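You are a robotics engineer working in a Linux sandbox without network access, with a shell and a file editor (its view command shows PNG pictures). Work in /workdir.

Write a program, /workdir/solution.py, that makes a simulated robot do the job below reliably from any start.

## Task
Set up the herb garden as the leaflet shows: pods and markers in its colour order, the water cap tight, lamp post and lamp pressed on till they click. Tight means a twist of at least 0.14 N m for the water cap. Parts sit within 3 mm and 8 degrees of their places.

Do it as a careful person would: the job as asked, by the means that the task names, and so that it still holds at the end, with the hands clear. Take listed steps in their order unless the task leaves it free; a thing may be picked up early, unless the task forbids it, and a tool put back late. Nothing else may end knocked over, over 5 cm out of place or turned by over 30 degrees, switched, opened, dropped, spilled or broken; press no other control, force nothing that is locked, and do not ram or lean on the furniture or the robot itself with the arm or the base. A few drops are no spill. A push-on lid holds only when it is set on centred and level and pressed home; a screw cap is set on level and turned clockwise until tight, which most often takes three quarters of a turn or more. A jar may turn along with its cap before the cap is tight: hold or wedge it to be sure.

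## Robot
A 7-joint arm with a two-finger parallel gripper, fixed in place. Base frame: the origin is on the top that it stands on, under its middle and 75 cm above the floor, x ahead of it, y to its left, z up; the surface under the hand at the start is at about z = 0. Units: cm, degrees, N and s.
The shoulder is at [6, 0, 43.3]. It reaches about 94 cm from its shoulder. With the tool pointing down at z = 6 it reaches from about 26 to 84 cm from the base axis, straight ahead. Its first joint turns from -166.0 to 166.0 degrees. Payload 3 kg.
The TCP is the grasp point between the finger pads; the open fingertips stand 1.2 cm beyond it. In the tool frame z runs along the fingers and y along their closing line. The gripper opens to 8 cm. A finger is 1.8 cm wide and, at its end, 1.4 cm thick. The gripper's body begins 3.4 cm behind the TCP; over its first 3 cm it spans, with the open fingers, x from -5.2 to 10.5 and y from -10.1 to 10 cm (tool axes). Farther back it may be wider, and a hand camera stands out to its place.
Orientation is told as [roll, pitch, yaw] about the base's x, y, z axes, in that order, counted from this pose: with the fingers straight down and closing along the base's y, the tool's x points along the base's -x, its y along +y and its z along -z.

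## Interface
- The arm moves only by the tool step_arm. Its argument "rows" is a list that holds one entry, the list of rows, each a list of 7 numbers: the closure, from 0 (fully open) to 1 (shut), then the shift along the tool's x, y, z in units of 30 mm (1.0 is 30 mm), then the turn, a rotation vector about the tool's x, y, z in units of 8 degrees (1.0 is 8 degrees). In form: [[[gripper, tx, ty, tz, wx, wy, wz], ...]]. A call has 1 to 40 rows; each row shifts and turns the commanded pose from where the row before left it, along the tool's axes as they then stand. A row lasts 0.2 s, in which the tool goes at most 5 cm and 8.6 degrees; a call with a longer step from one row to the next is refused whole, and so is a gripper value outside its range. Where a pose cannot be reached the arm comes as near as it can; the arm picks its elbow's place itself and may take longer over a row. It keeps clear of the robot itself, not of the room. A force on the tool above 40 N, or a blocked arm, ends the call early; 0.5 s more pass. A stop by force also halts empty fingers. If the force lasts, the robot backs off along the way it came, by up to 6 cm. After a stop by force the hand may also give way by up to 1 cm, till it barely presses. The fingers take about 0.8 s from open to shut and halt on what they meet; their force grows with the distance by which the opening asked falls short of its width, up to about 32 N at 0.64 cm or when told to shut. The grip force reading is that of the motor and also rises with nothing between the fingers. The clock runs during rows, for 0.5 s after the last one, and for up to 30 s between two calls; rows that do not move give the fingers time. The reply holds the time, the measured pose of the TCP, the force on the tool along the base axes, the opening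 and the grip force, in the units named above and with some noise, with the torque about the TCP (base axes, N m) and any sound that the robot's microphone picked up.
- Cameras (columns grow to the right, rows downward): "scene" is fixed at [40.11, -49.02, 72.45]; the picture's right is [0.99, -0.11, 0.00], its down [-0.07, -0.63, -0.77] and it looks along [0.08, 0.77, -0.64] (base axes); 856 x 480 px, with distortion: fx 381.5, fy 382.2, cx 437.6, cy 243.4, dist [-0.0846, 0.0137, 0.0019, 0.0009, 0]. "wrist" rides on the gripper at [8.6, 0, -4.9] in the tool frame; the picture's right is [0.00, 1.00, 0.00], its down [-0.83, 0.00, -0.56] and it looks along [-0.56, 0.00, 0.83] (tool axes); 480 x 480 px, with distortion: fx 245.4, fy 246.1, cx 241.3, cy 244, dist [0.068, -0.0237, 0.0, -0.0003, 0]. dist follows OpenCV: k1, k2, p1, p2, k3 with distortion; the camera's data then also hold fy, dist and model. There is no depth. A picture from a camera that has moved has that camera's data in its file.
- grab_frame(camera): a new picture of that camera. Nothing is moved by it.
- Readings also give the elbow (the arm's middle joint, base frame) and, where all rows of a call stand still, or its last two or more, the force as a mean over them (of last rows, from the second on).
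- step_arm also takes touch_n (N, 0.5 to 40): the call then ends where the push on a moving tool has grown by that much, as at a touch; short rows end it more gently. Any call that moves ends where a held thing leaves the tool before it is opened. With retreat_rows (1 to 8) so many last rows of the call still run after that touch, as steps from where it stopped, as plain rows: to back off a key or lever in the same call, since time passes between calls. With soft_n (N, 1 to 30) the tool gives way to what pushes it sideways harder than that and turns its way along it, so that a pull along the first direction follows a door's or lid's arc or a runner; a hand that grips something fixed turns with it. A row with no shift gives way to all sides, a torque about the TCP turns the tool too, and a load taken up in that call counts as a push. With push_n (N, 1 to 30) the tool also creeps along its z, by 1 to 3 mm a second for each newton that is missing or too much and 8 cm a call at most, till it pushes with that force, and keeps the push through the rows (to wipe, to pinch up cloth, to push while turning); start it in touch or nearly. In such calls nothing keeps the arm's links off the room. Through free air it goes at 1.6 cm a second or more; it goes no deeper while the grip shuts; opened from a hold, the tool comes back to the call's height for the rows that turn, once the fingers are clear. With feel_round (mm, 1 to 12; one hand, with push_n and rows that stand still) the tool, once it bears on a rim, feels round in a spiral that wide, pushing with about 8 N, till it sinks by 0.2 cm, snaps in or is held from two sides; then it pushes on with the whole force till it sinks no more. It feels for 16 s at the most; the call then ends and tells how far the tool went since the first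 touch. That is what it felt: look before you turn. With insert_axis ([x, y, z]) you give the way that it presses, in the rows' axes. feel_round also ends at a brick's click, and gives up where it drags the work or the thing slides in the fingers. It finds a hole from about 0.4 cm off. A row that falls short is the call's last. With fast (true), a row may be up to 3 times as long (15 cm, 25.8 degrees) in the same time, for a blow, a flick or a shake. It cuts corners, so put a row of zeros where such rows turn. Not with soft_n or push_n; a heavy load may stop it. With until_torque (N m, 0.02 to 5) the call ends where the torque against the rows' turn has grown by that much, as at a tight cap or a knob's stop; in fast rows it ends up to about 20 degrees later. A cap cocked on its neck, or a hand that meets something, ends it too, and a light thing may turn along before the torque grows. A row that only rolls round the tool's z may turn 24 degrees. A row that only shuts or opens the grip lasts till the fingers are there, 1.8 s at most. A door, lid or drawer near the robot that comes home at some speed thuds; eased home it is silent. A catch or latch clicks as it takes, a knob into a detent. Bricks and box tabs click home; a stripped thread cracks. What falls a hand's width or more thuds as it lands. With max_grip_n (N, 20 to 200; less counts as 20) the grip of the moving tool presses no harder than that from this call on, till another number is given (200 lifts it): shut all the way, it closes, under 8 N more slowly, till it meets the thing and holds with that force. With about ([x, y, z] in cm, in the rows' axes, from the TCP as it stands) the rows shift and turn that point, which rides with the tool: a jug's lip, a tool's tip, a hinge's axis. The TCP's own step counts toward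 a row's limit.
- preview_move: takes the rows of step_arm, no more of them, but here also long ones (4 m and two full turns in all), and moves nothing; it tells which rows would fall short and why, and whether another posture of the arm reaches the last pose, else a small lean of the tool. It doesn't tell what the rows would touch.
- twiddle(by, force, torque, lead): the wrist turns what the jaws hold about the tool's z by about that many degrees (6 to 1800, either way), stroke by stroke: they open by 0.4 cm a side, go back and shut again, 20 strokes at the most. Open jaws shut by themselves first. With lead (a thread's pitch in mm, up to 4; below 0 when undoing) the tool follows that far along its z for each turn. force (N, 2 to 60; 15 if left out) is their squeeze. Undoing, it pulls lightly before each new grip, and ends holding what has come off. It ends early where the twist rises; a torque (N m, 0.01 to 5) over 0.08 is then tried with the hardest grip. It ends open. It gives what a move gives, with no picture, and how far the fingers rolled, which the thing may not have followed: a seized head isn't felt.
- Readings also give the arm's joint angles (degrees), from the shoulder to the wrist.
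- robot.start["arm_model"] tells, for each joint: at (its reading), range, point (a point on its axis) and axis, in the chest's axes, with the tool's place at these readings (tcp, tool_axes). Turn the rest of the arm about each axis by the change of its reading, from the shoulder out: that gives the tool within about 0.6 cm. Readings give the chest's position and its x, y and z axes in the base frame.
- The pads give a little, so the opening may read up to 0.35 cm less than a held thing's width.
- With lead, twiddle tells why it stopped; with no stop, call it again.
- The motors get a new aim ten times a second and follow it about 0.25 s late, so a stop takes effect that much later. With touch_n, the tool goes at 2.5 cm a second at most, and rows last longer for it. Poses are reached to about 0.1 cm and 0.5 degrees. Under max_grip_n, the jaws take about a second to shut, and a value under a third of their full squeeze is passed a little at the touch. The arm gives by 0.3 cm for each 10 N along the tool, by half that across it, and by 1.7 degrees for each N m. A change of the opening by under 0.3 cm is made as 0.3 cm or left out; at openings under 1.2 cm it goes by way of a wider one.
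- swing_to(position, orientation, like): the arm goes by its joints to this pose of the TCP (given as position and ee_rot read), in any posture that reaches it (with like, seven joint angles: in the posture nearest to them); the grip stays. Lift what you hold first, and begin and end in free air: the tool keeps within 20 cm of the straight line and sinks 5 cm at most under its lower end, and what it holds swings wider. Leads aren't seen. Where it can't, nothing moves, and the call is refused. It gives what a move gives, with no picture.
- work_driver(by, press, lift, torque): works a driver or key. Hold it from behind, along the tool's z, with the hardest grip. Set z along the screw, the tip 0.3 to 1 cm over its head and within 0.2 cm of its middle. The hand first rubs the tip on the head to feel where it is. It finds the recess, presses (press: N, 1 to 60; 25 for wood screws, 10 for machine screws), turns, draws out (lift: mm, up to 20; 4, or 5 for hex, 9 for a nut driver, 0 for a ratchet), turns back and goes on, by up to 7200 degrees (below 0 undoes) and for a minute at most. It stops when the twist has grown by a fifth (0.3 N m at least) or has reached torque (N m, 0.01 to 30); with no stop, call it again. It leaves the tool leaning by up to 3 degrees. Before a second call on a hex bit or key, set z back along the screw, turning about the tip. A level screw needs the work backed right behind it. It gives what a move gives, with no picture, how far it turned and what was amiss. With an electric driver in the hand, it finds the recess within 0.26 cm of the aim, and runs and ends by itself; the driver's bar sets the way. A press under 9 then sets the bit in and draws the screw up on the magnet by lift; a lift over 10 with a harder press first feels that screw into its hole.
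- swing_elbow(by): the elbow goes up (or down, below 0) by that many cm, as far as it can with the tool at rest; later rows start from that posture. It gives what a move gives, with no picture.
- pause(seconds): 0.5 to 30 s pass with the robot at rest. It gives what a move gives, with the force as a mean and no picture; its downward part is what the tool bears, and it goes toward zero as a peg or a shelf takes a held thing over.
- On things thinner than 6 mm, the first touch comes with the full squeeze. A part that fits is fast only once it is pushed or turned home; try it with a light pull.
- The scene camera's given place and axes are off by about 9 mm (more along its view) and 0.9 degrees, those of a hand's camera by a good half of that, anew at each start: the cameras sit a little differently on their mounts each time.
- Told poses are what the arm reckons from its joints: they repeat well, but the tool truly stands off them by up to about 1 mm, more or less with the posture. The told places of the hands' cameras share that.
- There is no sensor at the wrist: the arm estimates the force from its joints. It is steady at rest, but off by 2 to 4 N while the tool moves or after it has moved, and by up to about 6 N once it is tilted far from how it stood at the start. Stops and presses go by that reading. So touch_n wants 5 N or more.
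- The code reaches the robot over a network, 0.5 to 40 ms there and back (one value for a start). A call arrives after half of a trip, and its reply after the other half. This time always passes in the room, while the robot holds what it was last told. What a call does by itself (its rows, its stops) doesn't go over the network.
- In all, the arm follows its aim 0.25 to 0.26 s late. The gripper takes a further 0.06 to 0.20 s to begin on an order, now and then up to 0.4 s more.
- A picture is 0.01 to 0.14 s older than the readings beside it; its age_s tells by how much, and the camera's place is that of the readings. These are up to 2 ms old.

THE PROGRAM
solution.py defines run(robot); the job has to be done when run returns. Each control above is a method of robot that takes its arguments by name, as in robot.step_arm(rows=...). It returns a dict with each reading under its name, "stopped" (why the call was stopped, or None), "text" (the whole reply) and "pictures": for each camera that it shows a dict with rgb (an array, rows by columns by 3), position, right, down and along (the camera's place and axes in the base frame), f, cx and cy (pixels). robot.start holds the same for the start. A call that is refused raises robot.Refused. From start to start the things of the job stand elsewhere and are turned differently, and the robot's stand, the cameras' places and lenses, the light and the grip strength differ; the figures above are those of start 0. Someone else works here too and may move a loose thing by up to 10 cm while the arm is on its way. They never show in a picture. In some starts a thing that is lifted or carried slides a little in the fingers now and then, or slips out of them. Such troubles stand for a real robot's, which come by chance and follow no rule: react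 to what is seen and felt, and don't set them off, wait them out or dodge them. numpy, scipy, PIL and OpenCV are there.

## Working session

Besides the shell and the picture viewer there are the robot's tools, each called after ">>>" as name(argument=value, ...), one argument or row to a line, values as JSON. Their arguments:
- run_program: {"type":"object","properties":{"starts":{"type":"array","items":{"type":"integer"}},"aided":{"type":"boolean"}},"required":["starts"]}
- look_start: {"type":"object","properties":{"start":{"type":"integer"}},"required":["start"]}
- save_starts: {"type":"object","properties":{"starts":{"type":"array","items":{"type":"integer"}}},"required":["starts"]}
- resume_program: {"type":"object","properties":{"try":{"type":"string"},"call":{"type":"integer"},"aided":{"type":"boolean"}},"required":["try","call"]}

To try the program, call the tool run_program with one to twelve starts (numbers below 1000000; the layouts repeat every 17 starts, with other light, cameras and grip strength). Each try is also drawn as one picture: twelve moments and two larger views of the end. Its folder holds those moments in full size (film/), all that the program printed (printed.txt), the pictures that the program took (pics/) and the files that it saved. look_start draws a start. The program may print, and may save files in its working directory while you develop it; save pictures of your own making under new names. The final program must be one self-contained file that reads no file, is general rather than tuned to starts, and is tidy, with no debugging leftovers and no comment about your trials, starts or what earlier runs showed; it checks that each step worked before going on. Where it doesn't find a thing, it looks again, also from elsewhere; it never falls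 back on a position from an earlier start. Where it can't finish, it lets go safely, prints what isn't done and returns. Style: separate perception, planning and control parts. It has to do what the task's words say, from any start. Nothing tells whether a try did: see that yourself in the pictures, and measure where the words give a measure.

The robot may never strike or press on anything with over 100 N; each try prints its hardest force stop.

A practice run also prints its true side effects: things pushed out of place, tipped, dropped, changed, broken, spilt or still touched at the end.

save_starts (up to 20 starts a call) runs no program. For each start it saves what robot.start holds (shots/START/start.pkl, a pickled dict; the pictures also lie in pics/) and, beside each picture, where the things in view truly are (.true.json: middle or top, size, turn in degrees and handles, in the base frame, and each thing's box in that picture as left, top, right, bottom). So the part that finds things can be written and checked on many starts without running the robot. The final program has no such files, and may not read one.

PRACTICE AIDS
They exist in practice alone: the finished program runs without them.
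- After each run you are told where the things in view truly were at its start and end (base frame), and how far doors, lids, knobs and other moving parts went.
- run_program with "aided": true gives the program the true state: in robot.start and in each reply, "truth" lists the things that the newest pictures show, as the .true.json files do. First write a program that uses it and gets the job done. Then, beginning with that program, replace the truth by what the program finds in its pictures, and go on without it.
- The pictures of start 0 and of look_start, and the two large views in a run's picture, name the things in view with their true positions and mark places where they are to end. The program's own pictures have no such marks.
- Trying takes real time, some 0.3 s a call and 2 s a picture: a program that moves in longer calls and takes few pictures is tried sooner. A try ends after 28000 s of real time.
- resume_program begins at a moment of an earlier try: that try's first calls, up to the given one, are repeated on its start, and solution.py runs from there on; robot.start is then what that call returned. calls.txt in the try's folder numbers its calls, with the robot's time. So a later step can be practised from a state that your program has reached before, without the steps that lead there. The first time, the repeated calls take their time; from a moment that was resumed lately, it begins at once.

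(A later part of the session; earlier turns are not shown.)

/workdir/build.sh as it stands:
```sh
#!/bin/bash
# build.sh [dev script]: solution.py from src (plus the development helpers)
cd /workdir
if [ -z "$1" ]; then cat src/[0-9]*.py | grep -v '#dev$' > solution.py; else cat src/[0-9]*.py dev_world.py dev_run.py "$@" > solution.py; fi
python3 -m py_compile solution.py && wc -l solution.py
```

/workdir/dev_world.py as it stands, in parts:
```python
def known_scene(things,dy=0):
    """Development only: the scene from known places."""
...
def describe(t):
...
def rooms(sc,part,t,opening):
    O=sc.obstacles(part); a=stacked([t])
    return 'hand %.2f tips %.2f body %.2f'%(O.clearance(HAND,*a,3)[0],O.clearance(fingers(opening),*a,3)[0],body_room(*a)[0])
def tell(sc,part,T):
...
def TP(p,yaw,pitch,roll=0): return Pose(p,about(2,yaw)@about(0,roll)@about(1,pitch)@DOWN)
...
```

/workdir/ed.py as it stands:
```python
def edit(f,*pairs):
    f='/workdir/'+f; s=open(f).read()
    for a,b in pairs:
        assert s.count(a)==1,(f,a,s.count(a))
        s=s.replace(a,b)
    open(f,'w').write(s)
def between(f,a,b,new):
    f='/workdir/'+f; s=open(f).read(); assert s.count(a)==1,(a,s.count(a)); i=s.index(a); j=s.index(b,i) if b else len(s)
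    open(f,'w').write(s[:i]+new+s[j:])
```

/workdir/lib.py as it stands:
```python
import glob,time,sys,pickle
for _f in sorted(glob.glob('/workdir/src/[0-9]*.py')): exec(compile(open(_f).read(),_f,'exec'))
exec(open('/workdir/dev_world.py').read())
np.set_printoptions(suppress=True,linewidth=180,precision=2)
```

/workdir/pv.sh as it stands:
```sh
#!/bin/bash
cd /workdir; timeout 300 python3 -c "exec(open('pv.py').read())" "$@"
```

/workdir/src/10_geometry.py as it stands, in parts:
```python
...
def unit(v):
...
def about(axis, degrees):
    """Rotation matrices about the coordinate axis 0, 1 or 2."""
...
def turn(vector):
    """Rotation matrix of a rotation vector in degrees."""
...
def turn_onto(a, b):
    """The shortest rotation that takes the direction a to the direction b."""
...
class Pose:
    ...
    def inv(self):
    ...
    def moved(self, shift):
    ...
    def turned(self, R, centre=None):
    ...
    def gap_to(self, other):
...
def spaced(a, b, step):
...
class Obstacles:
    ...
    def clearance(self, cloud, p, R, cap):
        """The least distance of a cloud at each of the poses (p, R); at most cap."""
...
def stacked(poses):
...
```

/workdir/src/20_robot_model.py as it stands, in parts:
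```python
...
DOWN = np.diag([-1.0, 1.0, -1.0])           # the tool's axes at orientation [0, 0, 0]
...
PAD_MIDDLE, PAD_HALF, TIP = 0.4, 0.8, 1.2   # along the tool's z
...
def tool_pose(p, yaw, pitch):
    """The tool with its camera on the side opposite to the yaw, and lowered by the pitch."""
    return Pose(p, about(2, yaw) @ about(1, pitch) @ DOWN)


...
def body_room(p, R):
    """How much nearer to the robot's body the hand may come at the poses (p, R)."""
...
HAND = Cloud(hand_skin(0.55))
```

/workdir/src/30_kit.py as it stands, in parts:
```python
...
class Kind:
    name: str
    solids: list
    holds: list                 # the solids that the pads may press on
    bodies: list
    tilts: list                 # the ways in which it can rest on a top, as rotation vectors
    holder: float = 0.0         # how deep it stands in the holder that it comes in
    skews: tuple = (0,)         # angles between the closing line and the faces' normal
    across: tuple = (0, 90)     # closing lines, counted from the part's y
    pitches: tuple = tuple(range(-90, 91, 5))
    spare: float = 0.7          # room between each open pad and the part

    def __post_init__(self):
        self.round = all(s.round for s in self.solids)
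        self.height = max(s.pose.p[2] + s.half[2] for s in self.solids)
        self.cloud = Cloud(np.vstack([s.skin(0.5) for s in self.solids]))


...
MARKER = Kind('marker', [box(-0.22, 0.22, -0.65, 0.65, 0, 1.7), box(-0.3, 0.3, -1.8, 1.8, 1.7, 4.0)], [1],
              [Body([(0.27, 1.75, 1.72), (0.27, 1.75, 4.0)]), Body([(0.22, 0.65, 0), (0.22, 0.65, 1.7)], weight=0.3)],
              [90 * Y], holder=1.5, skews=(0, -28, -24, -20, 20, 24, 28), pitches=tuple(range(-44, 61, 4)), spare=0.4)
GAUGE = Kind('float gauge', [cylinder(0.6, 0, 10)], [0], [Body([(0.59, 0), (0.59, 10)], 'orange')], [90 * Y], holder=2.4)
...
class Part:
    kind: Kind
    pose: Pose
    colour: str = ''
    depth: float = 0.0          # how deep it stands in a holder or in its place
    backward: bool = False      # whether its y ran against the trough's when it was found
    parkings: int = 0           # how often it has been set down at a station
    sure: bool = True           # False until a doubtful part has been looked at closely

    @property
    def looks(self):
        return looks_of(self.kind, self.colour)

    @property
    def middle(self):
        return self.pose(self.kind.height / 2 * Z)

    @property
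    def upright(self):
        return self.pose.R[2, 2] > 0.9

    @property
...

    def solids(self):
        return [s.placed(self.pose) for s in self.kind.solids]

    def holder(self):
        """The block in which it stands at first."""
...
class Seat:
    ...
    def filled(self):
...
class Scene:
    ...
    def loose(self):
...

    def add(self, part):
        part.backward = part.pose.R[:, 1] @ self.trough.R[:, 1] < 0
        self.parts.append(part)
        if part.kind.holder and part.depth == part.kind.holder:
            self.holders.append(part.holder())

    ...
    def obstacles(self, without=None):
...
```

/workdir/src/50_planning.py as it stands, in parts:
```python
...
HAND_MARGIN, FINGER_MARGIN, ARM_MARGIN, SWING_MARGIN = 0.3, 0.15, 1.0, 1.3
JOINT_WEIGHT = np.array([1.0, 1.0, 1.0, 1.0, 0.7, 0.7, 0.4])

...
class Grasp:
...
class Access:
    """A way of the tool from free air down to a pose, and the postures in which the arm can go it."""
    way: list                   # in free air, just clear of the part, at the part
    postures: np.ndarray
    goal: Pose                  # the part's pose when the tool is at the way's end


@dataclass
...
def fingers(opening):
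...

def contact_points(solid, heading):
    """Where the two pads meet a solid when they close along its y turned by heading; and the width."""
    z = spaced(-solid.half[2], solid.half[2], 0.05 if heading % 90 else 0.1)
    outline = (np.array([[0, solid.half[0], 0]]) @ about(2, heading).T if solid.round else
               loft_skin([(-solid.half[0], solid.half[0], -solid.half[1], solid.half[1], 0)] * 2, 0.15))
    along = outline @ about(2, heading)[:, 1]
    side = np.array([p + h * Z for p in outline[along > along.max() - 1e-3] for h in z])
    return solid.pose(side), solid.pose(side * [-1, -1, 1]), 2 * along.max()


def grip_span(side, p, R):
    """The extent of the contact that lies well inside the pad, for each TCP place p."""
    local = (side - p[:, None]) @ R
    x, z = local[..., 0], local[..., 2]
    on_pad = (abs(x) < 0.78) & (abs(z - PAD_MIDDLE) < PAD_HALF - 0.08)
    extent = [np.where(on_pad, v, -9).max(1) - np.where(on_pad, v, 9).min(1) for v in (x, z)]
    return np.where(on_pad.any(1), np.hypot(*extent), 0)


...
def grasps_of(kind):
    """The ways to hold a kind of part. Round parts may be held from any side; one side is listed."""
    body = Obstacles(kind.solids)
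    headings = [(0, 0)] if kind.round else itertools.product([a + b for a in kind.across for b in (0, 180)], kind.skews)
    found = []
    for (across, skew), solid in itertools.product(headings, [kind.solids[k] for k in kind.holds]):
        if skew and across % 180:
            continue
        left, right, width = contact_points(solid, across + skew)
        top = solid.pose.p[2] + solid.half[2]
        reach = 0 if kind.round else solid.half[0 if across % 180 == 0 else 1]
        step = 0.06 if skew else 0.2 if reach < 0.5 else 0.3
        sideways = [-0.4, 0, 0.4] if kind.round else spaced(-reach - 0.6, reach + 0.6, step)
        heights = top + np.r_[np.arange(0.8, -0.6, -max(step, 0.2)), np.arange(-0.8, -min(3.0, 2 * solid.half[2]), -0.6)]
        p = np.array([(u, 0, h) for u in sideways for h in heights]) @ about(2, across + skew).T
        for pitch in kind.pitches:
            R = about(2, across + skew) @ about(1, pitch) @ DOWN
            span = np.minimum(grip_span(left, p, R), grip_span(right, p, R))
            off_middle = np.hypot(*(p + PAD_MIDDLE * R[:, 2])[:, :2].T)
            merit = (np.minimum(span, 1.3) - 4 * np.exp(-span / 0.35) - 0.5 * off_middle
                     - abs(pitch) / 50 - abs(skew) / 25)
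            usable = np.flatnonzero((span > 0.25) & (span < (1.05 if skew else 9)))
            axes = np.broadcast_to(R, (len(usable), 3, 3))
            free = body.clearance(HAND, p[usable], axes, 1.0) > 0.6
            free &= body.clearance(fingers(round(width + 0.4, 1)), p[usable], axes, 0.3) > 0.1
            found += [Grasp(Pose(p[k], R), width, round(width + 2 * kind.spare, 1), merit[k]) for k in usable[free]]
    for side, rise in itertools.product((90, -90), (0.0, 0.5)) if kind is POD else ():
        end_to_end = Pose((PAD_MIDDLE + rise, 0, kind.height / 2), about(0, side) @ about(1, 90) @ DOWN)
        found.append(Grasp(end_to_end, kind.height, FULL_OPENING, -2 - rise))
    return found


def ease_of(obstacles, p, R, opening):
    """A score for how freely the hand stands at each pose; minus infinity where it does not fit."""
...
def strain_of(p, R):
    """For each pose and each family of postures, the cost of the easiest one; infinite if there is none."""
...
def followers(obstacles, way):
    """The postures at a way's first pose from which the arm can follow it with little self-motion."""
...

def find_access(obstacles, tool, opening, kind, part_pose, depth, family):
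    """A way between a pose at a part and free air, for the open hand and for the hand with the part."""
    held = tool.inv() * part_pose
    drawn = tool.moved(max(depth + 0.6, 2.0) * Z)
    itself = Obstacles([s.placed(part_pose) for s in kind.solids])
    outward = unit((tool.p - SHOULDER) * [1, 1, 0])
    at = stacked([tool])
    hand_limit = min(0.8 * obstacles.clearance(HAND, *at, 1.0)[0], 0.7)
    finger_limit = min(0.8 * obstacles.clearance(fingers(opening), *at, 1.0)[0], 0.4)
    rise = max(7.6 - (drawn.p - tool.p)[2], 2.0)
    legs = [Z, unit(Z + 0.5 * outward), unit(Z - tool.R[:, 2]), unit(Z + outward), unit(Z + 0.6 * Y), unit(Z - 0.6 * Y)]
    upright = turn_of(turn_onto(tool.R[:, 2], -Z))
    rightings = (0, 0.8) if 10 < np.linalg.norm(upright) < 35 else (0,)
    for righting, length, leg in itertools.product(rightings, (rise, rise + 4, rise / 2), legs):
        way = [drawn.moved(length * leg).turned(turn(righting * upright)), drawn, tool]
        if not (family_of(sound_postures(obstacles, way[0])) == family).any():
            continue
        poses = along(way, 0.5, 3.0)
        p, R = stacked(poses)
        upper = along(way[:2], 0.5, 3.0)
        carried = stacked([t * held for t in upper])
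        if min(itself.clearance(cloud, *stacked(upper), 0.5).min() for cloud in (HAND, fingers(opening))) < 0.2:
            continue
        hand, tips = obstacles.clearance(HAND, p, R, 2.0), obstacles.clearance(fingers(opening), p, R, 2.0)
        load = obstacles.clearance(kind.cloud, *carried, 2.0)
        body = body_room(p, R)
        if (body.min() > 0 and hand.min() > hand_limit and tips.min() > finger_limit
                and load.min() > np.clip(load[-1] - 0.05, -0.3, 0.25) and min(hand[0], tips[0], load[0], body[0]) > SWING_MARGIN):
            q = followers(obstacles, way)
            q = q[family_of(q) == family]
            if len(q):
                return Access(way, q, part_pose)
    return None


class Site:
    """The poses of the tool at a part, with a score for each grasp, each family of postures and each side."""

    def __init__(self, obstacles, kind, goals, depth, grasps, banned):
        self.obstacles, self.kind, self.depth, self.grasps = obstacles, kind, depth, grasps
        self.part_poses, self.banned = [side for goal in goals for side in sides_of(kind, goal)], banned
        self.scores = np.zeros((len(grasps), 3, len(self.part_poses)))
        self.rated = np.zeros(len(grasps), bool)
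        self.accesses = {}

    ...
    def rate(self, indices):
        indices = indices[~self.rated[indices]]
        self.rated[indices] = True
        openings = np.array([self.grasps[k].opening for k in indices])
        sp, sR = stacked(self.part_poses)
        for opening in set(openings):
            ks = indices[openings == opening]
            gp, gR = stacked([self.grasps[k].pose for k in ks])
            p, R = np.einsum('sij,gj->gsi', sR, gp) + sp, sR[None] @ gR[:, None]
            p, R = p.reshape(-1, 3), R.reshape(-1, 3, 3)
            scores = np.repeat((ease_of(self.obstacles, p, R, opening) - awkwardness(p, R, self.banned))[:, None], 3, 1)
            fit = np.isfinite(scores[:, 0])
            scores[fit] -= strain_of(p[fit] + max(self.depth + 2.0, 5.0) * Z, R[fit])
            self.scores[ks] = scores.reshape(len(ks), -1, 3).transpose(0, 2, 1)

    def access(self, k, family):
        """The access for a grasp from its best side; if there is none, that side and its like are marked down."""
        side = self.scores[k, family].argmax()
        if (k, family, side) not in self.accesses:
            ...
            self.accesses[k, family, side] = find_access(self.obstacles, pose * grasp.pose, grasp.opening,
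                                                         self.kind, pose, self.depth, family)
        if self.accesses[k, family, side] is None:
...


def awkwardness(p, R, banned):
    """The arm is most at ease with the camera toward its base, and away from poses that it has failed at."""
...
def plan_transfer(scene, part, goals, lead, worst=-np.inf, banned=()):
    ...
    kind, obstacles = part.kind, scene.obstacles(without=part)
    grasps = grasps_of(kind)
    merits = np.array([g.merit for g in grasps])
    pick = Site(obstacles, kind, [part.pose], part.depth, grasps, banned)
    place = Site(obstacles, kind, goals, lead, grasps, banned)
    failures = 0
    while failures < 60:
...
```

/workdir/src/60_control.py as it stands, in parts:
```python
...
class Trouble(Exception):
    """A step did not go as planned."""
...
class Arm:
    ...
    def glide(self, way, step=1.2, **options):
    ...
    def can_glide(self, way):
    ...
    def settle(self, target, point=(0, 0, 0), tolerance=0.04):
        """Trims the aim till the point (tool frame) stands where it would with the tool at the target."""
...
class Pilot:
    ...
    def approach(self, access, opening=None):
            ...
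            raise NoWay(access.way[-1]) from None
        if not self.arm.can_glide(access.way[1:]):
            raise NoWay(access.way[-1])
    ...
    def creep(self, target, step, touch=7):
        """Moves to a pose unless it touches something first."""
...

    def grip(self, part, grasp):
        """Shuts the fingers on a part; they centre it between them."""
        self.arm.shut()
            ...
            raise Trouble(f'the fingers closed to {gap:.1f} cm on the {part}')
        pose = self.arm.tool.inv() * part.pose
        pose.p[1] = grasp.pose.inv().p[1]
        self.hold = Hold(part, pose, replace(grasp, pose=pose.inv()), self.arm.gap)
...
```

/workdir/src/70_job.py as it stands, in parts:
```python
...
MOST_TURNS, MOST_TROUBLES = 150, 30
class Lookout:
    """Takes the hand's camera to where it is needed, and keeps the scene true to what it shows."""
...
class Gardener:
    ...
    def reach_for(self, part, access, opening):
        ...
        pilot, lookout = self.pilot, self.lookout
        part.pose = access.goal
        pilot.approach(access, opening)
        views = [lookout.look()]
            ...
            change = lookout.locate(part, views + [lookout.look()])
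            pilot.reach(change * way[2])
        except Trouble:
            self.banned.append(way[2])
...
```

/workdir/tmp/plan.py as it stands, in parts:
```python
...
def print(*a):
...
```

View /workdir/tmp/m.png

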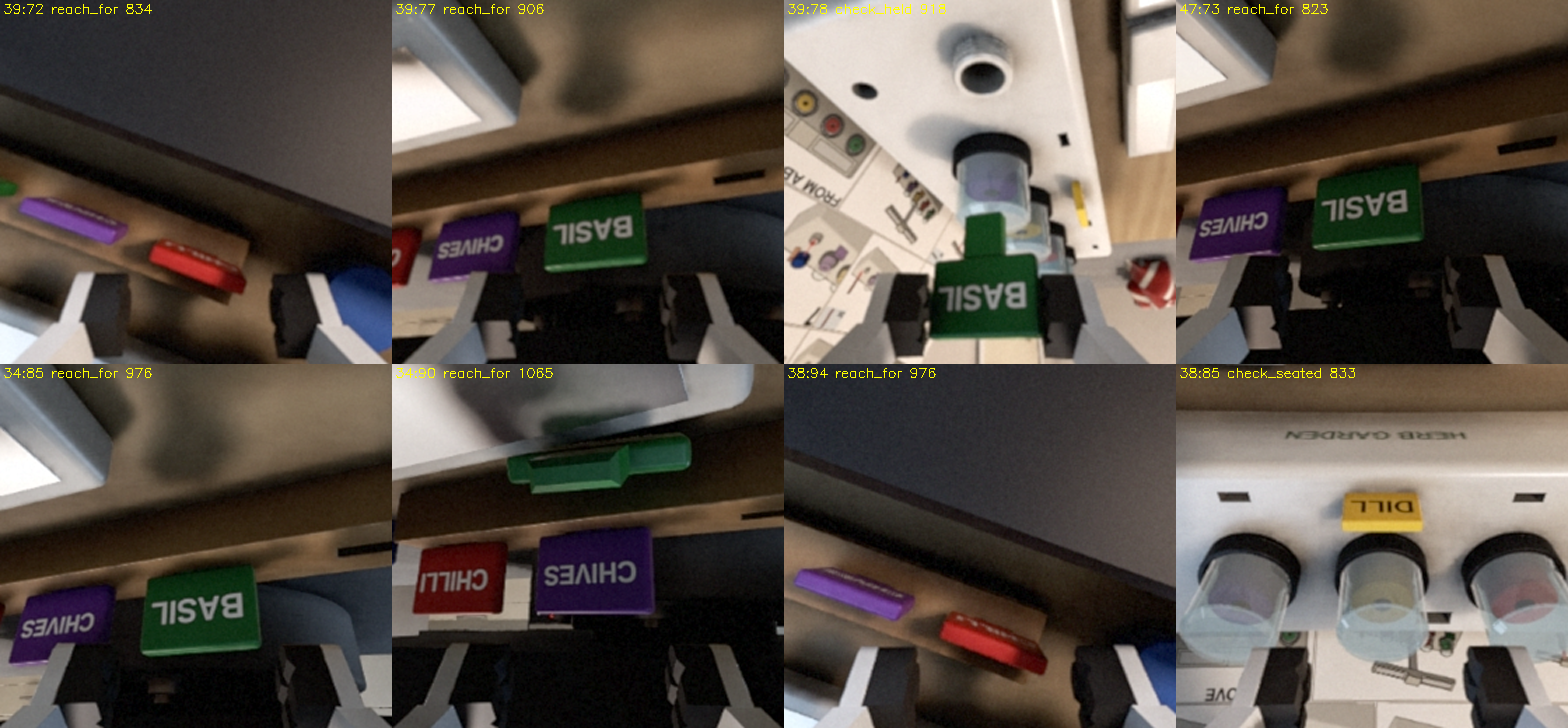

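```bash
cd /workdir
python3 - <<'EOF'
exec(open('ed.py').read())
edit('src/30_kit.py',("    skews: tuple = (0,)         # angles between the closing line and the faces' normal\n",""),
 ("holder=1.5, skews=(0, -28, -24, -20, 20, 24, 28), pitches=tuple(range(-44, 61, 4)), spare=0.4)","holder=1.5, spare=0.5)"))
between('src/50_planning.py','def contact_points','def grip_span','''def contact_points(solid, heading):
    """Where the two pads meet a solid when they close along its y turned by heading; and the width."""
    across, along, _ = abs(about(2, heading).T @ solid.half) if not solid.round else (0, solid.half[0], 0)
    side = np.array([(x, along, z) for x in spaced(-across, across, 0.15) for z in spaced(-solid.half[2], solid.half[2], 0.1)])
    side = side @ about(2, heading).T
    return solid.pose(side), solid.pose(side * [-1, -1, 1]), 2 * along


''')
between('src/50_planning.py',"    headings = [(0, 0)] if","    for side, rise in",'''    found = []
    for heading, solid in itertools.product([0] if kind.round else range(0, 360, 90), [kind.solids[k] for k in kind.holds]):
        left, right, width = contact_points(solid, heading)
        top = solid.pose.p[2] + solid.half[2]
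        reach = solid.half[0 if heading % 180 == 0 else 1]
        step = 0.2 if reach < 0.5 else 0.3
        sideways = [-0.4, 0, 0.4] if kind.round else spaced(-reach - 3.7 * step, reach + 3.7 * step, step)
        heights = top + np.r_[np.arange(0.8, -0.6, -step), np.arange(-0.8, -min(3.0, 2 * solid.half[2]), -0.6)]
        p = np.array([(u, 0, h) for u in sideways for h in heights]) @ about(2, heading).T
        for pitch in kind.pitches:
            R = about(2, heading) @ about(1, pitch) @ DOWN
            span = np.minimum(grip_span(left, p, R), grip_span(right, p, R))
            off_middle = np.hypot(*(p + PAD_MIDDLE * R[:, 2])[:, :2].T)
            merit = np.minimum(span, 1.3) - 4 * np.exp(-span / 0.35) - 0.5 * off_middle - abs(pitch) / 50
            usable = np.flatnonzero(span > 0.25)
            axes = np.broadcast_to(R, (len(usable), 3, 3))
            free = body.clearance(HAND, p[usable], axes, 1.0) > 0.6
            free &= body.clearance(fingers(round(width + 0.4, 1)), p[usable], axes, 0.3) > 0.1
            found += [Grasp(Pose(p[k], R), width, round(width + 2 * kind.spare, 1), merit[k]) for k in usable[free]]
''')
edit('src/30_kit.py',("    across: tuple = (0, 90)     # closing lines, counted from the part's y\n",""))
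EOF
git status >/dev/null 2>&1 || (git init -q . && printf 'runs\nshots\npics\ntmp\n__pycache__\nstart0\n' > .gitignore); sed -i 's/3\.7 \* step/max(0.6, 1.04 - reach)/g' src/50_planning.py; grep -n "sideways =" src/50_planning.py
```

```text
67:        sideways = [-0.4, 0, 0.4] if kind.round else spaced(-reach - max(0.6, 1.04 - reach), reach + max(0.6, 1.04 - reach), step)bash: git: command not found
```

```bash
cd /workdir && python3 - <<'EOF'
exec(open('ed.py').read())
edit('src/50_planning.py',
("""        reach = solid.half[0 if heading % 180 == 0 else 1]
        step = 0.2 if reach < 0.5 else 0.3
        sideways = [-0.4, 0, 0.4] if kind.round else spaced(-reach - max(0.6, 1.04 - reach), reach + max(0.6, 1.04 - reach), step)
""","""        reach = max(solid.half[0 if heading % 180 == 0 else 1] + 0.6, 1.04)
        step = 0.21 if reach < 1.1 else 0.3
        sideways = [-0.4, 0, 0.4] if kind.round else spaced(-reach, reach, step)
"""),
("JOINT_WEIGHT = np","WEDGE = 15.0        # how far the hand rolls to get a finger in between two markers\nJOINT_WEIGHT = np"),
("""    goal: Pose                  # the part's pose when the tool is at the way's end
""","""    goal: Pose                  # the part's pose when the tool is at the way's end
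    tight: np.ndarray = None    # the side of the part, if any, at which a finger has to wedge itself in
"""),
("""def find_access(obstacles, tool, opening, kind, part_pose, depth, family):
""","""def wedge_roll(tight):
    return turn(WEDGE * np.cross(tight, Z))


def with_roll(way, tight):
    \"\"\"A way down to a part, with the roll of the hand that a tight side calls for.\"\"\"
    return way if tight is None else way[:-1] + [way[-1].moved(0.3 * Z).turned(wedge_roll(tight)), way[-1]]


def leading_edge(tool, opening, marker, tight):
    \"\"\"The lowest point of the pad (tool frame) that goes into the gap beside a marker.\"\"\"
    y = np.sign(tool.R[:, 1] @ tight) * opening / 2
    pad = np.array([(x, y, z) for x in spaced(-0.9, 0.9, 0.05) for z in spaced(PAD_MIDDLE - PAD_HALF, TIP, 0.05)])
    local = (marker.pose.inv() * tool)(pad)
    return pad[(local[:, 2] + 99 * (abs(local[:, 0]) > MARKER.solids[1].half[0])).argmin()]


def find_access(obstacles, tool, opening, kind, part_pose, depth, family, tight):
"""),
("""        poses = along(way, 0.5, 3.0)
        p, R""","""        poses = along(with_roll(way, tight), 0.5, 3.0)
        p, R"""),
("""            q = followers(obstacles, way)
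""","""            q = followers(obstacles, with_roll(way, tight))
"""),
("return Access(way, q, part_pose)","return Access(way, q, part_pose, tight)"),
("""grasps, banned):
        self.obstacles, self.kind, self.depth, self.grasps = obstacles, kind, depth, grasps
""","""grasps, banned, tight=None):
        self.obstacles, self.kind, self.depth, self.grasps, self.tight = obstacles, kind, depth, grasps, tight
"""),
("""            scores = np.repeat((ease_of(self.obstacles, p, R, opening) - awkwardness(p, R, self.banned))[:, None], 3, 1)
""","""            ease = ease_of(self.obstacles, p, R, opening)
            if self.tight is not None:
                ease = np.minimum(ease, ease_of(self.obstacles, p + 0.3 * Z, wedge_roll(self.tight) @ R, opening))
            scores = np.repeat((ease - awkwardness(p, R, self.banned))[:, None], 3, 1)
"""),
("self.kind, pose, self.depth, family)","self.kind, pose, self.depth, family, self.tight)"),
("""    grasps = grasps_of(kind)
    merits = np.array([g.merit for g in grasps])
    pick = Site(obstacles, kind, [part.pose], part.depth, grasps, banned)
""","""    neighbours = scene.neighbours(part)
    if len(neighbours) > 1:
        return None
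    tight = unit(neighbours[0].middle - part.middle) if neighbours else None
    spread = replace(scene, parts=[replace(p, pose=p.pose.moved(0.9 * tight)) if p in neighbours else p for p in scene.parts])
    grasps = [g for g in grasps_of(kind) if tight is None or abs(g.pose.R[1, 1]) > 0.9]
    merits = np.array([g.merit for g in grasps])
    pick = Site(spread.obstacles(without=part), kind, [part.pose], part.depth, grasps, banned, tight)
"""))
edit('src/30_kit.py',("""    def add(self, part):""","""    def neighbours(self, part):
        \"\"\"The markers next to a marker in the rack; they leave a gap that is only as wide as a finger.\"\"\"
        return [other for other in self.loose() if other is not part and other.kind is part.kind is MARKER
                and other.depth and part.depth and np.linalg.norm(other.middle - part.middle) < 5.8]

    def add(self, part):"""))
edit('src/60_control.py',
("can_glide(access.way[1:])","can_glide(with_roll(access.way[1:], access.tight))"),
("""    def grip(self, part, grasp):""","""    def wedge_in(self, tool, opening, marker, tight):
        \"\"\"The last bit of the way to a marker in the rack. The hand rolls so that one pad's edge dips into the gap,
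        nudges the marker aside as far as its slot lets it lean, and rolls back as the finger goes in.\"\"\"
        arm, edge = self.arm, leading_edge(tool, opening, marker, tight)
        corner = marker.pose(MARKER.height * Z) + MARKER.solids[1].half[1] * tight
        out, down = (corner - tool(edge)) @ tight, (corner - tool(edge))[2]
        above = tool.turned(wedge_roll(tight), tool(edge)).moved((out + 0.3) * tight + (down + 0.5) * Z)
        arm.glide([above], 0.4)
        arm.settle(above, edge)
        self.creep(arm.aim.moved(-0.95 * Z), 0.1, 5)
        print('      dipped', (arm.tool(edge) - corner) @ tight, (arm.tool(edge) - corner)[2], 'of', -down, arm.force) #dev
        if arm.tool(edge)[2] > corner[2] - 0.08:
            raise Trouble('the finger did not dip in between the markers')
        arm.glide([arm.aim.moved(-0.75 * tight)], 0.25)
        print('      nudged', (arm.tool(edge) - corner) @ tight, (arm.tool(edge) - corner)[2], arm.force) #dev
        self.creep(tool.moved((arm.aim(edge) - tool(edge)) @ tight * tight), 0.25, 7)
        print('      wedged', (arm.tool(edge) - corner) @ tight, (arm.tool(edge) - corner)[2], arm.force, arm.tool.gap_to(tool)) #dev
        if arm.tool(edge)[2] > tool(edge)[2] + 0.25:
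            raise Trouble('the finger did not get in between the markers')
        arm.glide([arm.aim.moved(0.3 * tight)], 0.3)

    def grip(self, part, grasp):"""),
("""        pose = self.arm.tool.inv() * part.pose
        pose.p[1]""","""        print('      gripped', self.arm.gap, self.arm.force) #dev
        pose = self.arm.tool.inv() * part.pose
        pose.p[1]"""))
edit('src/70_job.py',("""            pilot.reach(change * way[2])
""","""            if access.tight is None:
                pilot.reach(change * way[2])
            else:
                pilot.wedge_in(change * way[2], opening, part, access.tight)
"""))
EOF
V=1 S="0 4" A=3 B=4 timeout 500 python3 -c "exec(open('tmp/plan.py').read())" | cut -c1-170
```

```text
      option yellow marker seat 1 None
      option red marker seat 1 None
      option green marker seat 1 None
      option purple marker seat 1 None
      option yellow marker station 24 None
      option red marker station 24 -9.3
red marker score -9.30 merit -2.25 width 3.60
    pick p=[17.79  4.2   6.2 ] yaw -0 pitch 55 roll 0 hand 0.47 tips -0.14 body 0.47 leg [2.3 0.8 4.9] 46 [ 75.  35. -51. 158.  42.  69. -25.]
    place p=[33.59  1.2  13.25] yaw -0 pitch 55 roll 0 hand 2.77 tips 1.99 body 15.56 leg [0.  0.  5.4] 56 [ 44.  20. -41. 140.  12.  81. -10.]
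      option red marker seat 1 0.2
red marker score 0.16 merit 1.10 width 3.60
    pick p=[33.8   1.2  12.41] yaw -0 pitch -5 roll 0 hand 3.00 tips 1.42 body 6.76 leg [0.  0.  5.3] 5 [ -42.   10.   53.  152.  151.  -19. -142.]
    place p=[31.3  23.3  11.11] yaw -0 pitch -5 roll 0 hand 2.28 tips 1.04 body 16.43 leg [0.  0.  5.4] 12 [  31.   19.   20.  138.  154.  -24. -106.]
      option yellow marker seat 1 None
      option purple marker seat 1 None
      option green marker seat 1 None
      option yellow marker station 24 None
      option purple marker station 24 None
      option green marker station 24 None
      option yellow marker seat 1 None
      option purple marker seat 1 None
      option green marker seat 1 None
      option float gauge station 0 []
      option float gauge station 0 []
      option water cap station 2 -4.8
water cap score -4.75 merit -0.22 width 3.60
    pick p=[17.89 11.13  3.3 ] yaw -10 pitch 25 roll 0 hand 0.64 tips 0.45 body 1.85 leg [1.8 1.7 5. ] 14 [ -10.   42.   39.  147.  151.  -22. -115.]
    place p=[ 53.69 -16.06   3.3 ] yaw -140 pitch 25 roll 0 hand 2.90 tips 0.63 body 30.97 leg [0.  0.  5.6] 11 [-63.  55.  44. 105. 153. -24. -52.]
      option yellow marker seat 1 None
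      option purple marker seat 1 None
      option green marker seat 1 None
      option yellow marker station 24 None
      option purple marker station 24 None
      option green marker station 24 None
      option yellow marker seat 1 None
      option purple marker seat 1 None
      option green marker seat 1 None
      option float gauge station 0 []
      option float gauge station 0 []
0 132s red>st -9 32s, red 0, wat>st -5 50s, NOPLAN marker
      option yellow marker seat 1 None
      option red marker seat 1 None
      option green marker seat 1 None
      option purple marker seat 1 None
      option yellow marker station 24 None
      option red marker station 24 None
      option green marker station 24 None
      option purple marker station 24 None
      option yellow marker seat 1 None
      option red marker seat 1 -9.4
red marker score -9.42 merit -2.25 width 3.60
    pick p=[17.79  9.2   6.2 ] yaw -0 pitch 55 roll 0 hand 0.47 tips -0.14 body 2.93 leg [0.  0.  5.5] 46 [-83.  79.  61. 158. -60.  88.  65.]
    place p=[31.09 28.3  11.95] yaw -0 pitch 55 roll 0 hand 1.47 tips 1.72 body 25.35 leg [0.  0.  5.3] 41 [ 79.  34. -44. 127.  45.  90.   2.]
      option yellow marker seat 1 None
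      option purple marker seat 1 None
      option green marker seat 1 None
      option yellow marker station 24 None
      option purple marker station 24 -9.3
purple marker score -9.29 merit -2.25 width 3.60
    pick p=[17.79  4.2   6.2 ] yaw -0 pitch 55 roll 0 hand 0.47 tips -0.14 body 0.47 leg [2.3 0.8 4.9] 46 [ 75.  35. -51. 158.  42.  69. -25.]
    place p=[33.6   6.15 13.25] yaw 15 pitch 55 roll 0 hand 2.77 tips 1.99 body 16.22 leg [0.  0.  5.4] 55 [-30.  22.  42. 139. -13.  81.  11.]
      option purple marker seat 1 0.4
purple marker score 0.39 merit 1.10 width 3.60
    pick p=[33.8   6.2  12.41] yaw 15 pitch -5 roll 0 hand 3.00 tips 1.42 body 7.41 leg [0.  0.  5.3] 5 [ -31.   11.   52.  151.  151.  -20. -148.]
    place p=[31.3  13.9  11.11] yaw -0 pitch -5 roll 0 hand 3.00 tips 1.04 body 9.38 leg [0.  0.  5.4] 8 [   8.   12.   31.  150.  149.  -18. -112.]
      option yellow marker seat 1 None
      option green marker seat 1 None
      option yellow marker station 24 None
      option green marker station 24 -8.9
green marker score -8.91 merit -2.88 width 3.60
    pick p=[19.04 -0.8   5.99] yaw -0 pitch 50 roll 0 hand 1.26 tips -0.18 body 0.09 leg [ 2.5 -0.2  4.9] 49 [ 98.  80. -65. 156.  67. 100. -55.]
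    place p=[34.8   6.47 13.04] yaw 15 pitch 50 roll 0 hand 3.00 tips 1.79 body 16.55 leg [0.  0.  5.4] 55 [-33.  21.  45. 140. -13.  77.  11.]
      option green marker seat 1 -0.1
green marker score -0.13 merit 0.64 width 3.60
    pick p=[34.    6.25 12.62] yaw 15 pitch 30 roll 0 hand 3.00 tips 1.39 body 12.21 leg [0.  0.  5.3] 66 [108.  67. -84. 150.  59.  87. -49.]
    place p=[31.51 35.5  11.32] yaw -0 pitch 30 roll 0 hand 3.00 tips 1.03 body 28.64 leg [0.  0.  5.4] 37 [ 91.  25. -43. 132.  45.  62.  14.]
      option yellow marker seat 1 None
      option yellow marker station 24 -5.8
yellow marker score -5.77 merit 0.53 width 3.60
    pick p=[17.79 -5.8   5.78] yaw 180 pitch -15 roll 0 hand 0.35 tips 1.49 body 0.13 leg [ 2.2 -1.1  4.9] 15 [   8.   26.  -36.  158. -148.  -16.  -58.]
    place p=[33.95  6.35 12.83] yaw 45 pitch -15 roll 0 hand 3.00 tips 1.63 body 9.04 leg [0.  0.  5.3] 15 [ -55.    7.   49.  156. -145.  -12.   95.]
      option yellow marker seat 1 0.1
yellow marker score 0.06 merit 1.17 width 0.60
    pick p=[33.8   6.2  12.35] yaw -45 pitch -5 roll 0 hand 3.00 tips 0.98 body 10.63 leg [0.  0.  5.4] 12 [ -8.  11.  32. 149. 151. -22. -85.]
    place p=[31.3  21.1  11.05] yaw 90 pitch -5 roll 0 hand 3.00 tips 0.98 body 15.67 leg [0.  0.  5.3] 11 [  -1.   22.   46.  141.  149.  -24. -199.]
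4 94s red -9 55s, pur>st -9 12s, pur 0, gre>st -9 21s, gre -0, yel>st -6, yel 0
```

```bash
cd /workdir && cat > tmp/w.py <<'EOF'
exec(open('lib.py').read()); exec(open('lg.py').read())
sc=known_scene([],0); part=sc.parts[0]; tight=Y
nb=sc.neighbours(part); spread = replace(sc, parts=[replace(p, pose=p.pose.moved(0.9 * tight)) if p in nb else p for p in sc.parts])
O=spread.obstacles(part)
for yaw,pitch in((0,5),(0,10),(0,20),(0,30),(180,-5),(180,-15),(180,-25)):
  for x,z in ((18,5.2),(18.4,5.6)):
    t=TP((x,-10.8,z),yaw,pitch); r=t.moved(0.3*Z).turned(wedge_roll(tight)); o=[]
    for u in(t,r):
        a=stacked([u]); o.append('hand %.2f tips %.2f body %.2f'%(O.clearance(HAND,*a,3)[0],O.clearance(fingers(4.6),*a,3)[0],body_room(*a)[0]))
    print(yaw,pitch,x,z,o)
EOF
timeout 100 python3 -c "exec(open('tmp/w.py').read())"
```

```text
0 5 18 5.2 ['hand 0.04 tips 0.40 body -0.44', 'hand -0.03 tips 0.21 body 1.20']
0 5 18.4 5.6 ['hand 0.44 tips 0.40 body -0.29', 'hand 0.34 tips 0.37 body 1.32']
0 10 18 5.2 ['hand 0.46 tips 0.40 body -0.22', 'hand 0.14 tips 0.21 body 1.55']
0 10 18.4 5.6 ['hand 0.21 tips 0.40 body -0.06', 'hand -0.06 tips 0.39 body 1.69']
0 20 18 5.2 ['hand -0.47 tips 0.40 body 0.38', 'hand -0.08 tips 0.18 body 2.36']
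0 20 18.4 5.6 ['hand -0.42 tips 0.40 body 0.57', 'hand -0.40 tips 0.34 body 2.53']
0 30 18 5.2 ['hand -0.38 tips 0.40 body 1.20', 'hand -0.43 tips 0.14 body 3.28']
0 30 18.4 5.6 ['hand -0.43 tips 0.40 body 1.43', 'hand -0.47 tips 0.24 body 3.48']
180 -5 18 5.2 ['hand 0.04 tips 0.40 body 1.49', 'hand -0.08 tips 0.21 body 2.11']
180 -5 18.4 5.6 ['hand 0.44 tips 0.40 body 1.88', 'hand 0.32 tips 0.37 body 2.48']
180 -15 18 5.2 ['hand -0.04 tips 0.40 body 2.57', 'hand -0.30 tips 0.19 body 3.13']
180 -15 18.4 5.6 ['hand -0.22 tips 0.40 body 2.96', 'hand -0.12 tips 0.34 body 3.50']
180 -25 18 5.2 ['hand -0.38 tips 0.40 body 3.61', 'hand -0.41 tips 0.15 body 4.10']
180 -25 18.4 5.6 ['hand -0.42 tips 0.40 body 4.00', 'hand -0.56 tips 0.28 body 4.48']
```

```bash
cd /workdir && cat > tmp/w.py <<'EOF'
exec(open('lib.py').read()); exec(open('lg.py').read())
import os
DX=float(os.environ.get('DX',0))
G=[g for g in grasps_of(MARKER) if abs(g.pose.R[1,1])>0.9 and g.merit>-1.5 and g.pose.p[2]<4.7]
print(len(G))
for dy in (0,5):
  for k in range(4):
    sc=known_scene([],dy)
    for p in sc.parts[:4]: p.pose=p.pose.moved(DX*X)
    sc.holders=[p.holder() for p in sc.parts if p.depth]
    part=sc.parts[k]; sc.parts=[p for p in sc.parts if p.kind is not MARKER or p is part]
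    O=sc.obstacles(part); out=[]
    for skew in (-5,0,5):
        T=[part.pose*Pose(R=about(2,skew))*g.pose for g in G]; p,R=stacked(T)
        b=body_room(p,R); ok=np.flatnonzero(b>0.1); p,R=p[ok],R[ok]
        h=O.clearance(HAND,p,R,2); f=O.clearance(fingers(4.6),p,R,1); s=strain_of(p+5*Z,R).min(1); s0=strain_of(p,R).min(1)
        for j in np.flatnonzero((f>0.2)&np.isfinite(s+s0)): out.append((min(h[j],1.0)+0.2*G[ok[j]].merit-0.05*abs(skew)/5,describe(T[ok[j]]),h[j],b[ok[j]],G[ok[j]].merit,s[j],R[j][0,0]>0))
    for side in (False,True):
        o=max((o for o in out if o[-1]==side),default=None)
        print(dy,'y %.1f'%part.pose.p[1],o and (o[1],'hand %.2f body %.2f merit %.1f strain %.1f'%o[2:6]))
EOF
timeout 250 python3 -c "exec(open('tmp/w.py').read())" > tmp/a.txt & DX=2 timeout 250 python3 -c "exec(open('tmp/w.py').read())" > tmp/b.txt; wait; cat tmp/a.txt tmp/b.txt
```

```text
5614
0 y -10.8 ('p=[ 17.79 -10.82   5.78] yaw 5 pitch 5 roll 0', 'hand 0.62 body 0.20 merit 0.5 strain 0.6')
0 y -10.8 ('p=[ 17.59 -10.76   5.57] yaw 175 pitch -15 roll 0', 'hand 0.96 body 2.83 merit 0.6 strain 0.2')
0 y -5.8 ('p=[18.21 -5.8   5.15] yaw -0 pitch 50 roll 0', 'hand 1.12 body 0.66 merit 0.2 strain 0.3')
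0 y -5.8 ('p=[18.   -5.8   5.57] yaw 180 pitch -15 roll 0', 'hand 1.10 body 0.30 merit 0.9 strain 0.3')
0 y -0.8 ('p=[18.21 -0.8   5.99] yaw -0 pitch 55 roll 0', 'hand 0.05 body 0.18 merit -0.4 strain 0.3')
0 y -0.8 ('p=[17.58 -0.8   5.36] yaw 180 pitch -45 roll 0', 'hand 0.22 body 2.14 merit -0.3 strain 0.7')
0 y 4.2 ('p=[18.42  4.2   5.99] yaw -0 pitch 50 roll 0', 'hand 1.05 body 0.20 merit -0.3 strain 0.3')
0 y 4.2 ('p=[17.38  4.2   5.15] yaw 180 pitch -25 roll 0', 'hand 0.12 body 0.16 merit 0.3 strain 0.2')
5 y -5.8 ('p=[18.42 -5.8   5.36] yaw -0 pitch 55 roll 0', 'hand -0.32 body 1.66 merit 0.1 strain 0.2')
5 y -5.8 ('p=[18.   -5.8   5.99] yaw 175 pitch -15 roll 0', 'hand 0.75 body 0.21 merit 0.4 strain 0.3')
5 y -0.8 ('p=[18.21 -0.8   5.99] yaw -0 pitch 55 roll 0', 'hand 0.88 body 0.18 merit -0.4 strain 0.3')
5 y -0.8 ('p=[18.21 -0.8   4.6 ] yaw 180 pitch -25 roll 0', 'hand 1.12 body 0.19 merit 0.8 strain 0.2')
5 y 4.2 ('p=[18.42  4.2   5.99] yaw -0 pitch 50 roll 0', 'hand 1.05 body 0.20 merit -0.3 strain 0.3')
5 y 4.2 ('p=[17.38  4.2   5.15] yaw 180 pitch -25 roll 0', 'hand 0.12 body 0.16 merit 0.3 strain 0.2')
5 y 9.2 ('p=[18.21  9.2   4.6 ] yaw -0 pitch 35 roll 0', 'hand 1.51 body 0.60 merit 0.6 strain 1.0')
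5 y 9.2 ('p=[18.    9.2   5.99] yaw 180 pitch -10 roll 0', 'hand 1.14 body 1.74 merit 0.4 strain 0.4')
5614
0 y -10.8 ('p=[ 20.42 -10.8    5.15] yaw -0 pitch -5 roll 0', 'hand -0.04 body 0.10 merit 0.9 strain 0.8')
0 y -10.8 ('p=[ 19.17 -10.73   5.78] yaw 175 pitch -5 roll 0', 'hand 0.65 body 3.24 merit -0.3 strain 0.4')
0 y -5.8 ('p=[20.42 -5.8   4.94] yaw -0 pitch 35 roll 0', 'hand 1.23 body 0.25 merit 0.5 strain 0.9')
0 y -5.8 ('p=[20.   -5.8   5.15] yaw 180 pitch -10 roll 0', 'hand 1.08 body 1.52 merit 1.0 strain 0.3')
0 y -0.8 ('p=[19.58 -0.8   5.78] yaw -0 pitch 50 roll 0', 'hand 0.65 body 0.64 merit -0.8 strain 0.3')
0 y -0.8 ('p=[20.62 -0.8   5.99] yaw 180 pitch -5 roll 0', 'hand 0.48 body 0.16 merit -0.2 strain 0.7')
0 y 4.2 ('p=[19.38  4.2   5.36] yaw -0 pitch 45 roll 0', 'hand 0.99 body 0.25 merit -0.9 strain 0.5')
0 y 4.2 ('p=[19.79  4.2   5.99] yaw 180 pitch -5 roll 0', 'hand 0.91 body 0.13 merit 0.3 strain 0.8')
5 y -5.8 ('p=[20.83 -5.73  5.36] yaw 5 pitch 55 roll 0', 'hand 0.06 body 3.86 merit -0.1 strain 0.1')
5 y -5.8 ('p=[19.17 -5.73  5.78] yaw 175 pitch -5 roll 0', 'hand 0.65 body 0.11 merit -0.3 strain 0.8')
5 y -0.8 ('p=[20.21 -0.8   4.6 ] yaw -0 pitch 45 roll 0', 'hand 1.11 body 0.35 merit 0.4 strain 0.3')
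5 y -0.8 ('p=[20.   -0.8   5.15] yaw 180 pitch -10 roll 0', 'hand 1.08 body 0.12 merit 1.0 strain 0.4')
5 y 4.2 ('p=[19.38  4.2   5.36] yaw -0 pitch 45 roll 0', 'hand 0.99 body 0.25 merit -0.9 strain 0.5')
5 y 4.2 ('p=[19.79  4.2   5.99] yaw 180 pitch -5 roll 0', 'hand 0.91 body 0.13 merit 0.3 strain 0.8')
5 y 9.2 ('p=[20.21  9.2   4.6 ] yaw -0 pitch 20 roll 0', 'hand 1.51 body 0.33 merit 0.8 strain 0.2')
5 y 9.2 ('p=[19.79  9.2   5.99] yaw 180 pitch -5 roll 0', 'hand 0.91 body 2.82 merit 0.3 strain 0.5')
```

```bash
cd /workdir && python3 - <<'EOF'
exec(open('ed.py').read())
edit('src/20_robot_model.py',("and lowered by the pitch","and raised by the pitch"))
edit('src/30_kit.py',("holder=1.5, spare=0.5)","holder=1.5, pitches=tuple(range(-90, 91, 5)) + (-23, 47, 49, 51, 53), spare=0.5)"))
edit('src/50_planning.py',("WEDGE = 15.0 ","WEDGE = 10.0 "),
("""    pick = Site(spread.obstacles(without=part), kind, [part.pose], part""","""    poses = [part.pose * Pose(R=about(2, skew)) for skew in ((0, 5, -5) if part.racked else (0,))]
    pick = Site(spread.obstacles(without=part), kind, poses, part"""),
("p + 0.3 * Z, wedge_roll","p + 0.5 * Z, wedge_roll"),("way[-1].moved(0.3 * Z).turned(wedge_roll","way[-1].moved(0.5 * Z).turned(wedge_roll"))
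edit('src/30_kit.py',("""        return [other for other in self.loose() if other is not part and other.kind is part.kind is MARKER
                and other.depth and part.depth and np.linalg.norm(other.middle - part.middle) < 5.8]""",
"""        return [other for other in self.parts if other is not part and other.racked and part.racked
                and np.linalg.norm(other.middle - part.middle) < 5.8]"""),
("""    def solids(self):""","""    @property
    def racked(self):
        return self.kind is MARKER and self.depth == MARKER.holder

    def solids(self):"""))
edit('src/60_control.py',("""        pose = self.arm.tool.inv() * part.pose
        pose.p[1]""","""        pose = self.arm.tool.inv() * part.pose
        pose = pose.turned(turn_onto(pose.R @ grasp.pose.R[:, 1], Y), PAD_MIDDLE * Z)
        pose.p[1]"""),("they centre it between them","they centre it and square it up between them"))
edit('src/70_job.py',("""        part.pose = access.goal
""","""        if part.kind.round:
            part.pose = access.goal
"""))
EOF
(V=1 S="0" A=3 B=4 timeout 500 python3 -c "exec(open('tmp/plan.py').read())" > tmp/a.txt & V=1 S="4" A=3 B=4 timeout 500 python3 -c "exec(open('tmp/plan.py').read())" > tmp/b.txt; wait; cat tmp/a.txt tmp/b.txt | grep -v -e "option" -e place | cut -c1-170)
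```

```text
yellow marker score -4.59 merit -0.02 width 3.60
    pick p=[ 18.21 -10.8    6.2 ] yaw 180 pitch -5 roll 0 hand 1.04 tips -0.20 body 1.69 leg [0.  0.  5.5] 2 [ -21.   15.  -26.  164. -154.   -7.  -73.]
green marker score -4.11 merit -0.75 width 3.60
    pick p=[18.41 -5.76  6.2 ] yaw 5 pitch 51 roll 0 hand 1.38 tips -0.25 body 1.02 leg [ 2.2 -1.   4.9] 46 [ 90.  80. -63. 157.  64.  90. -64.]
purple marker score -6.43 merit -1.08 width 3.60
    pick p=[18.62 -0.85  6.2 ] yaw -5 pitch 53 roll 0 hand 0.63 tips -0.16 body 0.23 leg [ 2.5 -0.2  4.9] 45 [ 74.  46. -58. 158.  46.  73. -37.]
red marker score -3.34 merit -0.31 width 3.60
    pick p=[18.62  4.15  5.99] yaw -5 pitch 49 roll 0 hand 1.23 tips 1.62 body 0.24 leg [2.3 0.8 4.9] 47 [-95.  80.  63. 157. -66.  93.  62.]
0 29s yel -5 12s, gre -4 8s, pur -6 5s, red -3
red marker score -2.31 merit 0.30 width 3.60
    pick p=[18.41  9.24  5.78] yaw 5 pitch 40 roll 0 hand 1.98 tips -0.27 body 1.22 leg [2.  1.5 4.9] 24 [-83.  82.  65. 160. -73.  88.  68.]
purple marker score -4.25 merit -0.32 width 3.60
    pick p=[18.62  4.25  5.99] yaw 5 pitch 50 roll 0 hand 1.02 tips -0.18 body 0.38 leg [2.3 0.8 4.9] 47 [-85.  73.  64. 156. -63.  90.  56.]
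green marker score -5.66 merit -1.08 width 3.60
    pick p=[18.62 -0.75  6.2 ] yaw 5 pitch 53 roll 0 hand 0.91 tips -0.16 body 0.23 leg [ 2.5 -0.1  4.9] 45 [-77.  45.  58. 158. -48.  74.  35.]
yellow marker score -4.07 merit 0.35 width 3.60
    pick p=[18.   -5.8   5.99] yaw 175 pitch -15 roll 0 hand 0.75 tips 1.70 body 0.21 leg [ 2.2 -1.1  4.9] 14 [-29.  24.  19. 158. 148. -17.  26.]
yellow marker score -0.33 merit 1.28 width 0.60
    pick p=[33.8   6.2  12.35] yaw -105 pitch -0 roll 0 hand 3.00 tips 1.05 body 10.61 leg [0.  0.  5.4] 16 [  50.   15.  -44.  147. -155.  -25.  -91.]
4 60s red -2 21s, pur -4 17s, gre -6 10s, yel>st -4 11s, yel -0
```

```bash
cd /workdir && for s in 39 34 38 47; do awk '/^  ==/{n=$7" "$8} /lowered|felt/{printf "%s%s | ", (/lowered/? n" ":""), $0}' runs/023_start$s/out.txt | sed 's/   */ /g; s/ of [0-9.]*//g; s/lowered/L/g; s/net pot/P/g; s/ marker/M/g; s/ off//g; s/dome \[[ 0-9.]*/D/g' | cut -c1-1100; echo; done
cat > ex/skip.py <<'EOF'
_survey=Lookout.survey
def _skip(self):
    _survey(self); sc=self.scene
    for step in sc.steps[:SKIP]:
        for seat in step: sc.holders+=seat.filled().solids()
    sc.steps=sc.steps[SKIP:]
Lookout.survey=_skip
SKIP=3; MOST_TROUBLES=5; signal.alarm(2000)
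EOF
./build.sh ex/skip.py
```

```text
pot [11.07 L 0.01 | pot [31.06 L 0.03 | pot [39.11 L 4.24 | felt -0.15 [-0.11 -0.15 -0.15] | pot [24.08 L 4.11 | felt -0.02 [-0.13 -0.17 -0.02] | pod [17.56 L 4.11 | felt -0.02 [ 0.07 -0.14 -0.02] | pod [22.25 L -0.06 | pod [30.55 L 3.93 | felt -0.15 [-0.01 -0.04 -0.15] | pod [36.14 L 4.28 | felt 0.03 [-0.08 -0.15 0.03] | [ 30.79 L 2.22 | felt -0.02 [ 0.02 -0.21 -0.02] | [ 44.1 L 1.05 | felt 0.03 [-0.06 -0.24 0.03] | [37.96 -5.34 L 0.88 | felt 0.07 [-0.02 -0.42 0.07] | [31.02 -4.54 L 0.98 | felt 0.66 [ 0.02 -0.47 0.66] | [31.02 -4.54 L 0.93 | felt 0.01 [ 0.07 -0.21 0.01] |M [17.99 L -0.18 |M [33.82 L 1.82 | felt 0.61 [ 0.04 -0.35 0.61] |M [18.01 L 1.62 | felt 1.45 [-0.04 0.28 1.45] |M [18.01 L 1.40 | felt 0.89 [ 0.02 -0.38 0.89] |M [18.01 L 1.07 | felt 0.96 [0.34 0.31 0.96] |M [18.01 L 1.96 | felt 1.05 [0.22 0.37 1.05] |M [18.01 L 1.23 | felt 0.61 [ 0.25 -0.12 0.61] | 

pot [39.46 L 4.17 | felt -0.01 [ 0.06 -0.23 -0.01] | pot [35.35 L 4.22 | felt -0.02 [ 0.1 -0.16 -0.02] | pot [25.37 L 0.02 | pot [ L 0.08 | pot [ L 2.82 | felt -0.03 [-0.09 0.01 -0.03] | pod [26.15 L -0.02 | pod [26.45 L 4.31 | felt 0.00 [-0.26 -0.01 0. ] | pod [17.55 L -0.03 | pod [25.78 L 0.06 | pod [19.46 L -0.02 | [ 31.66 L 0.94 | felt 0.01 [0.1 0.15 0.01] | [ 41.01 L 0.88 | felt -0.02 [-0.2 0.09 -0.02] | [39.42 -9.52 L 0.03 | [32.57 -7.9 L -0.02 |M [ L 0.04 |M [33.75 L 1.57 | felt 0.01 [-0.12 0.04 0.01] |M [17.91 L 0.04 |M [33.75 L 1.48 | felt 0.03 [-0.11 -0.07 0.03] | 

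pot [14.6 L -0.04 | pot [30.96 L 0.03 | pot [39.42 L 4.17 | felt 0.00 [-0.06 -0.08 0. ] | pot [36.33 L 0.02 | pod [26.74 L -0.02 | pod [17.63 L -0.03 | pod [ L -0.03 | pod [11.05 L 4.17 | felt 2.03 [-0.19 -0.18 2.03] | [39.48 -6.07 L -0.03 | [31.64 -8.46 L -0.04 | [ 31.5 L -0.04 | [ 35.13 L 0.12 | [ 46.3 L 0.01 |M [17.91 L -0.03 |M [33.72 L -0.01 |M [17.93 L 0.05 |M [33.72 L 1.71 | felt 0.15 [ 0.22 -0.08 0.15] |M [17.93 L 1.30 | felt -0.15 [ 0.12 -0.14 -0.15] |M [33.72 L 0.01 | cap [17.42 L 0.23 | 

pot [10.95 L -0.03 | pot [39.45 L 0.74 | felt -0.02 [-0.08 0.08 -0.02] | pot [39.44 L -0.00 | pot [30.96 L 0.01 | pod [23.25 L -0.01 | pod [30.56 L 0.00 | pod [21.46 L -0.03 | pod [ L 0.14 | pod [17.97 L 4.08 | felt -0.02 [-0.09 0.18 -0.02] | [ 47.79 L 0.02 | [ 36.86 L 0.84 | felt 0.01 [-0.09 0.07 0.01] | [37.86 -4.59 L 0.01 | [31. -4.63 L 0.02 |M [17.98 L 0.05 |M [33.78 L 0.03 | 

2375 solution.py
```

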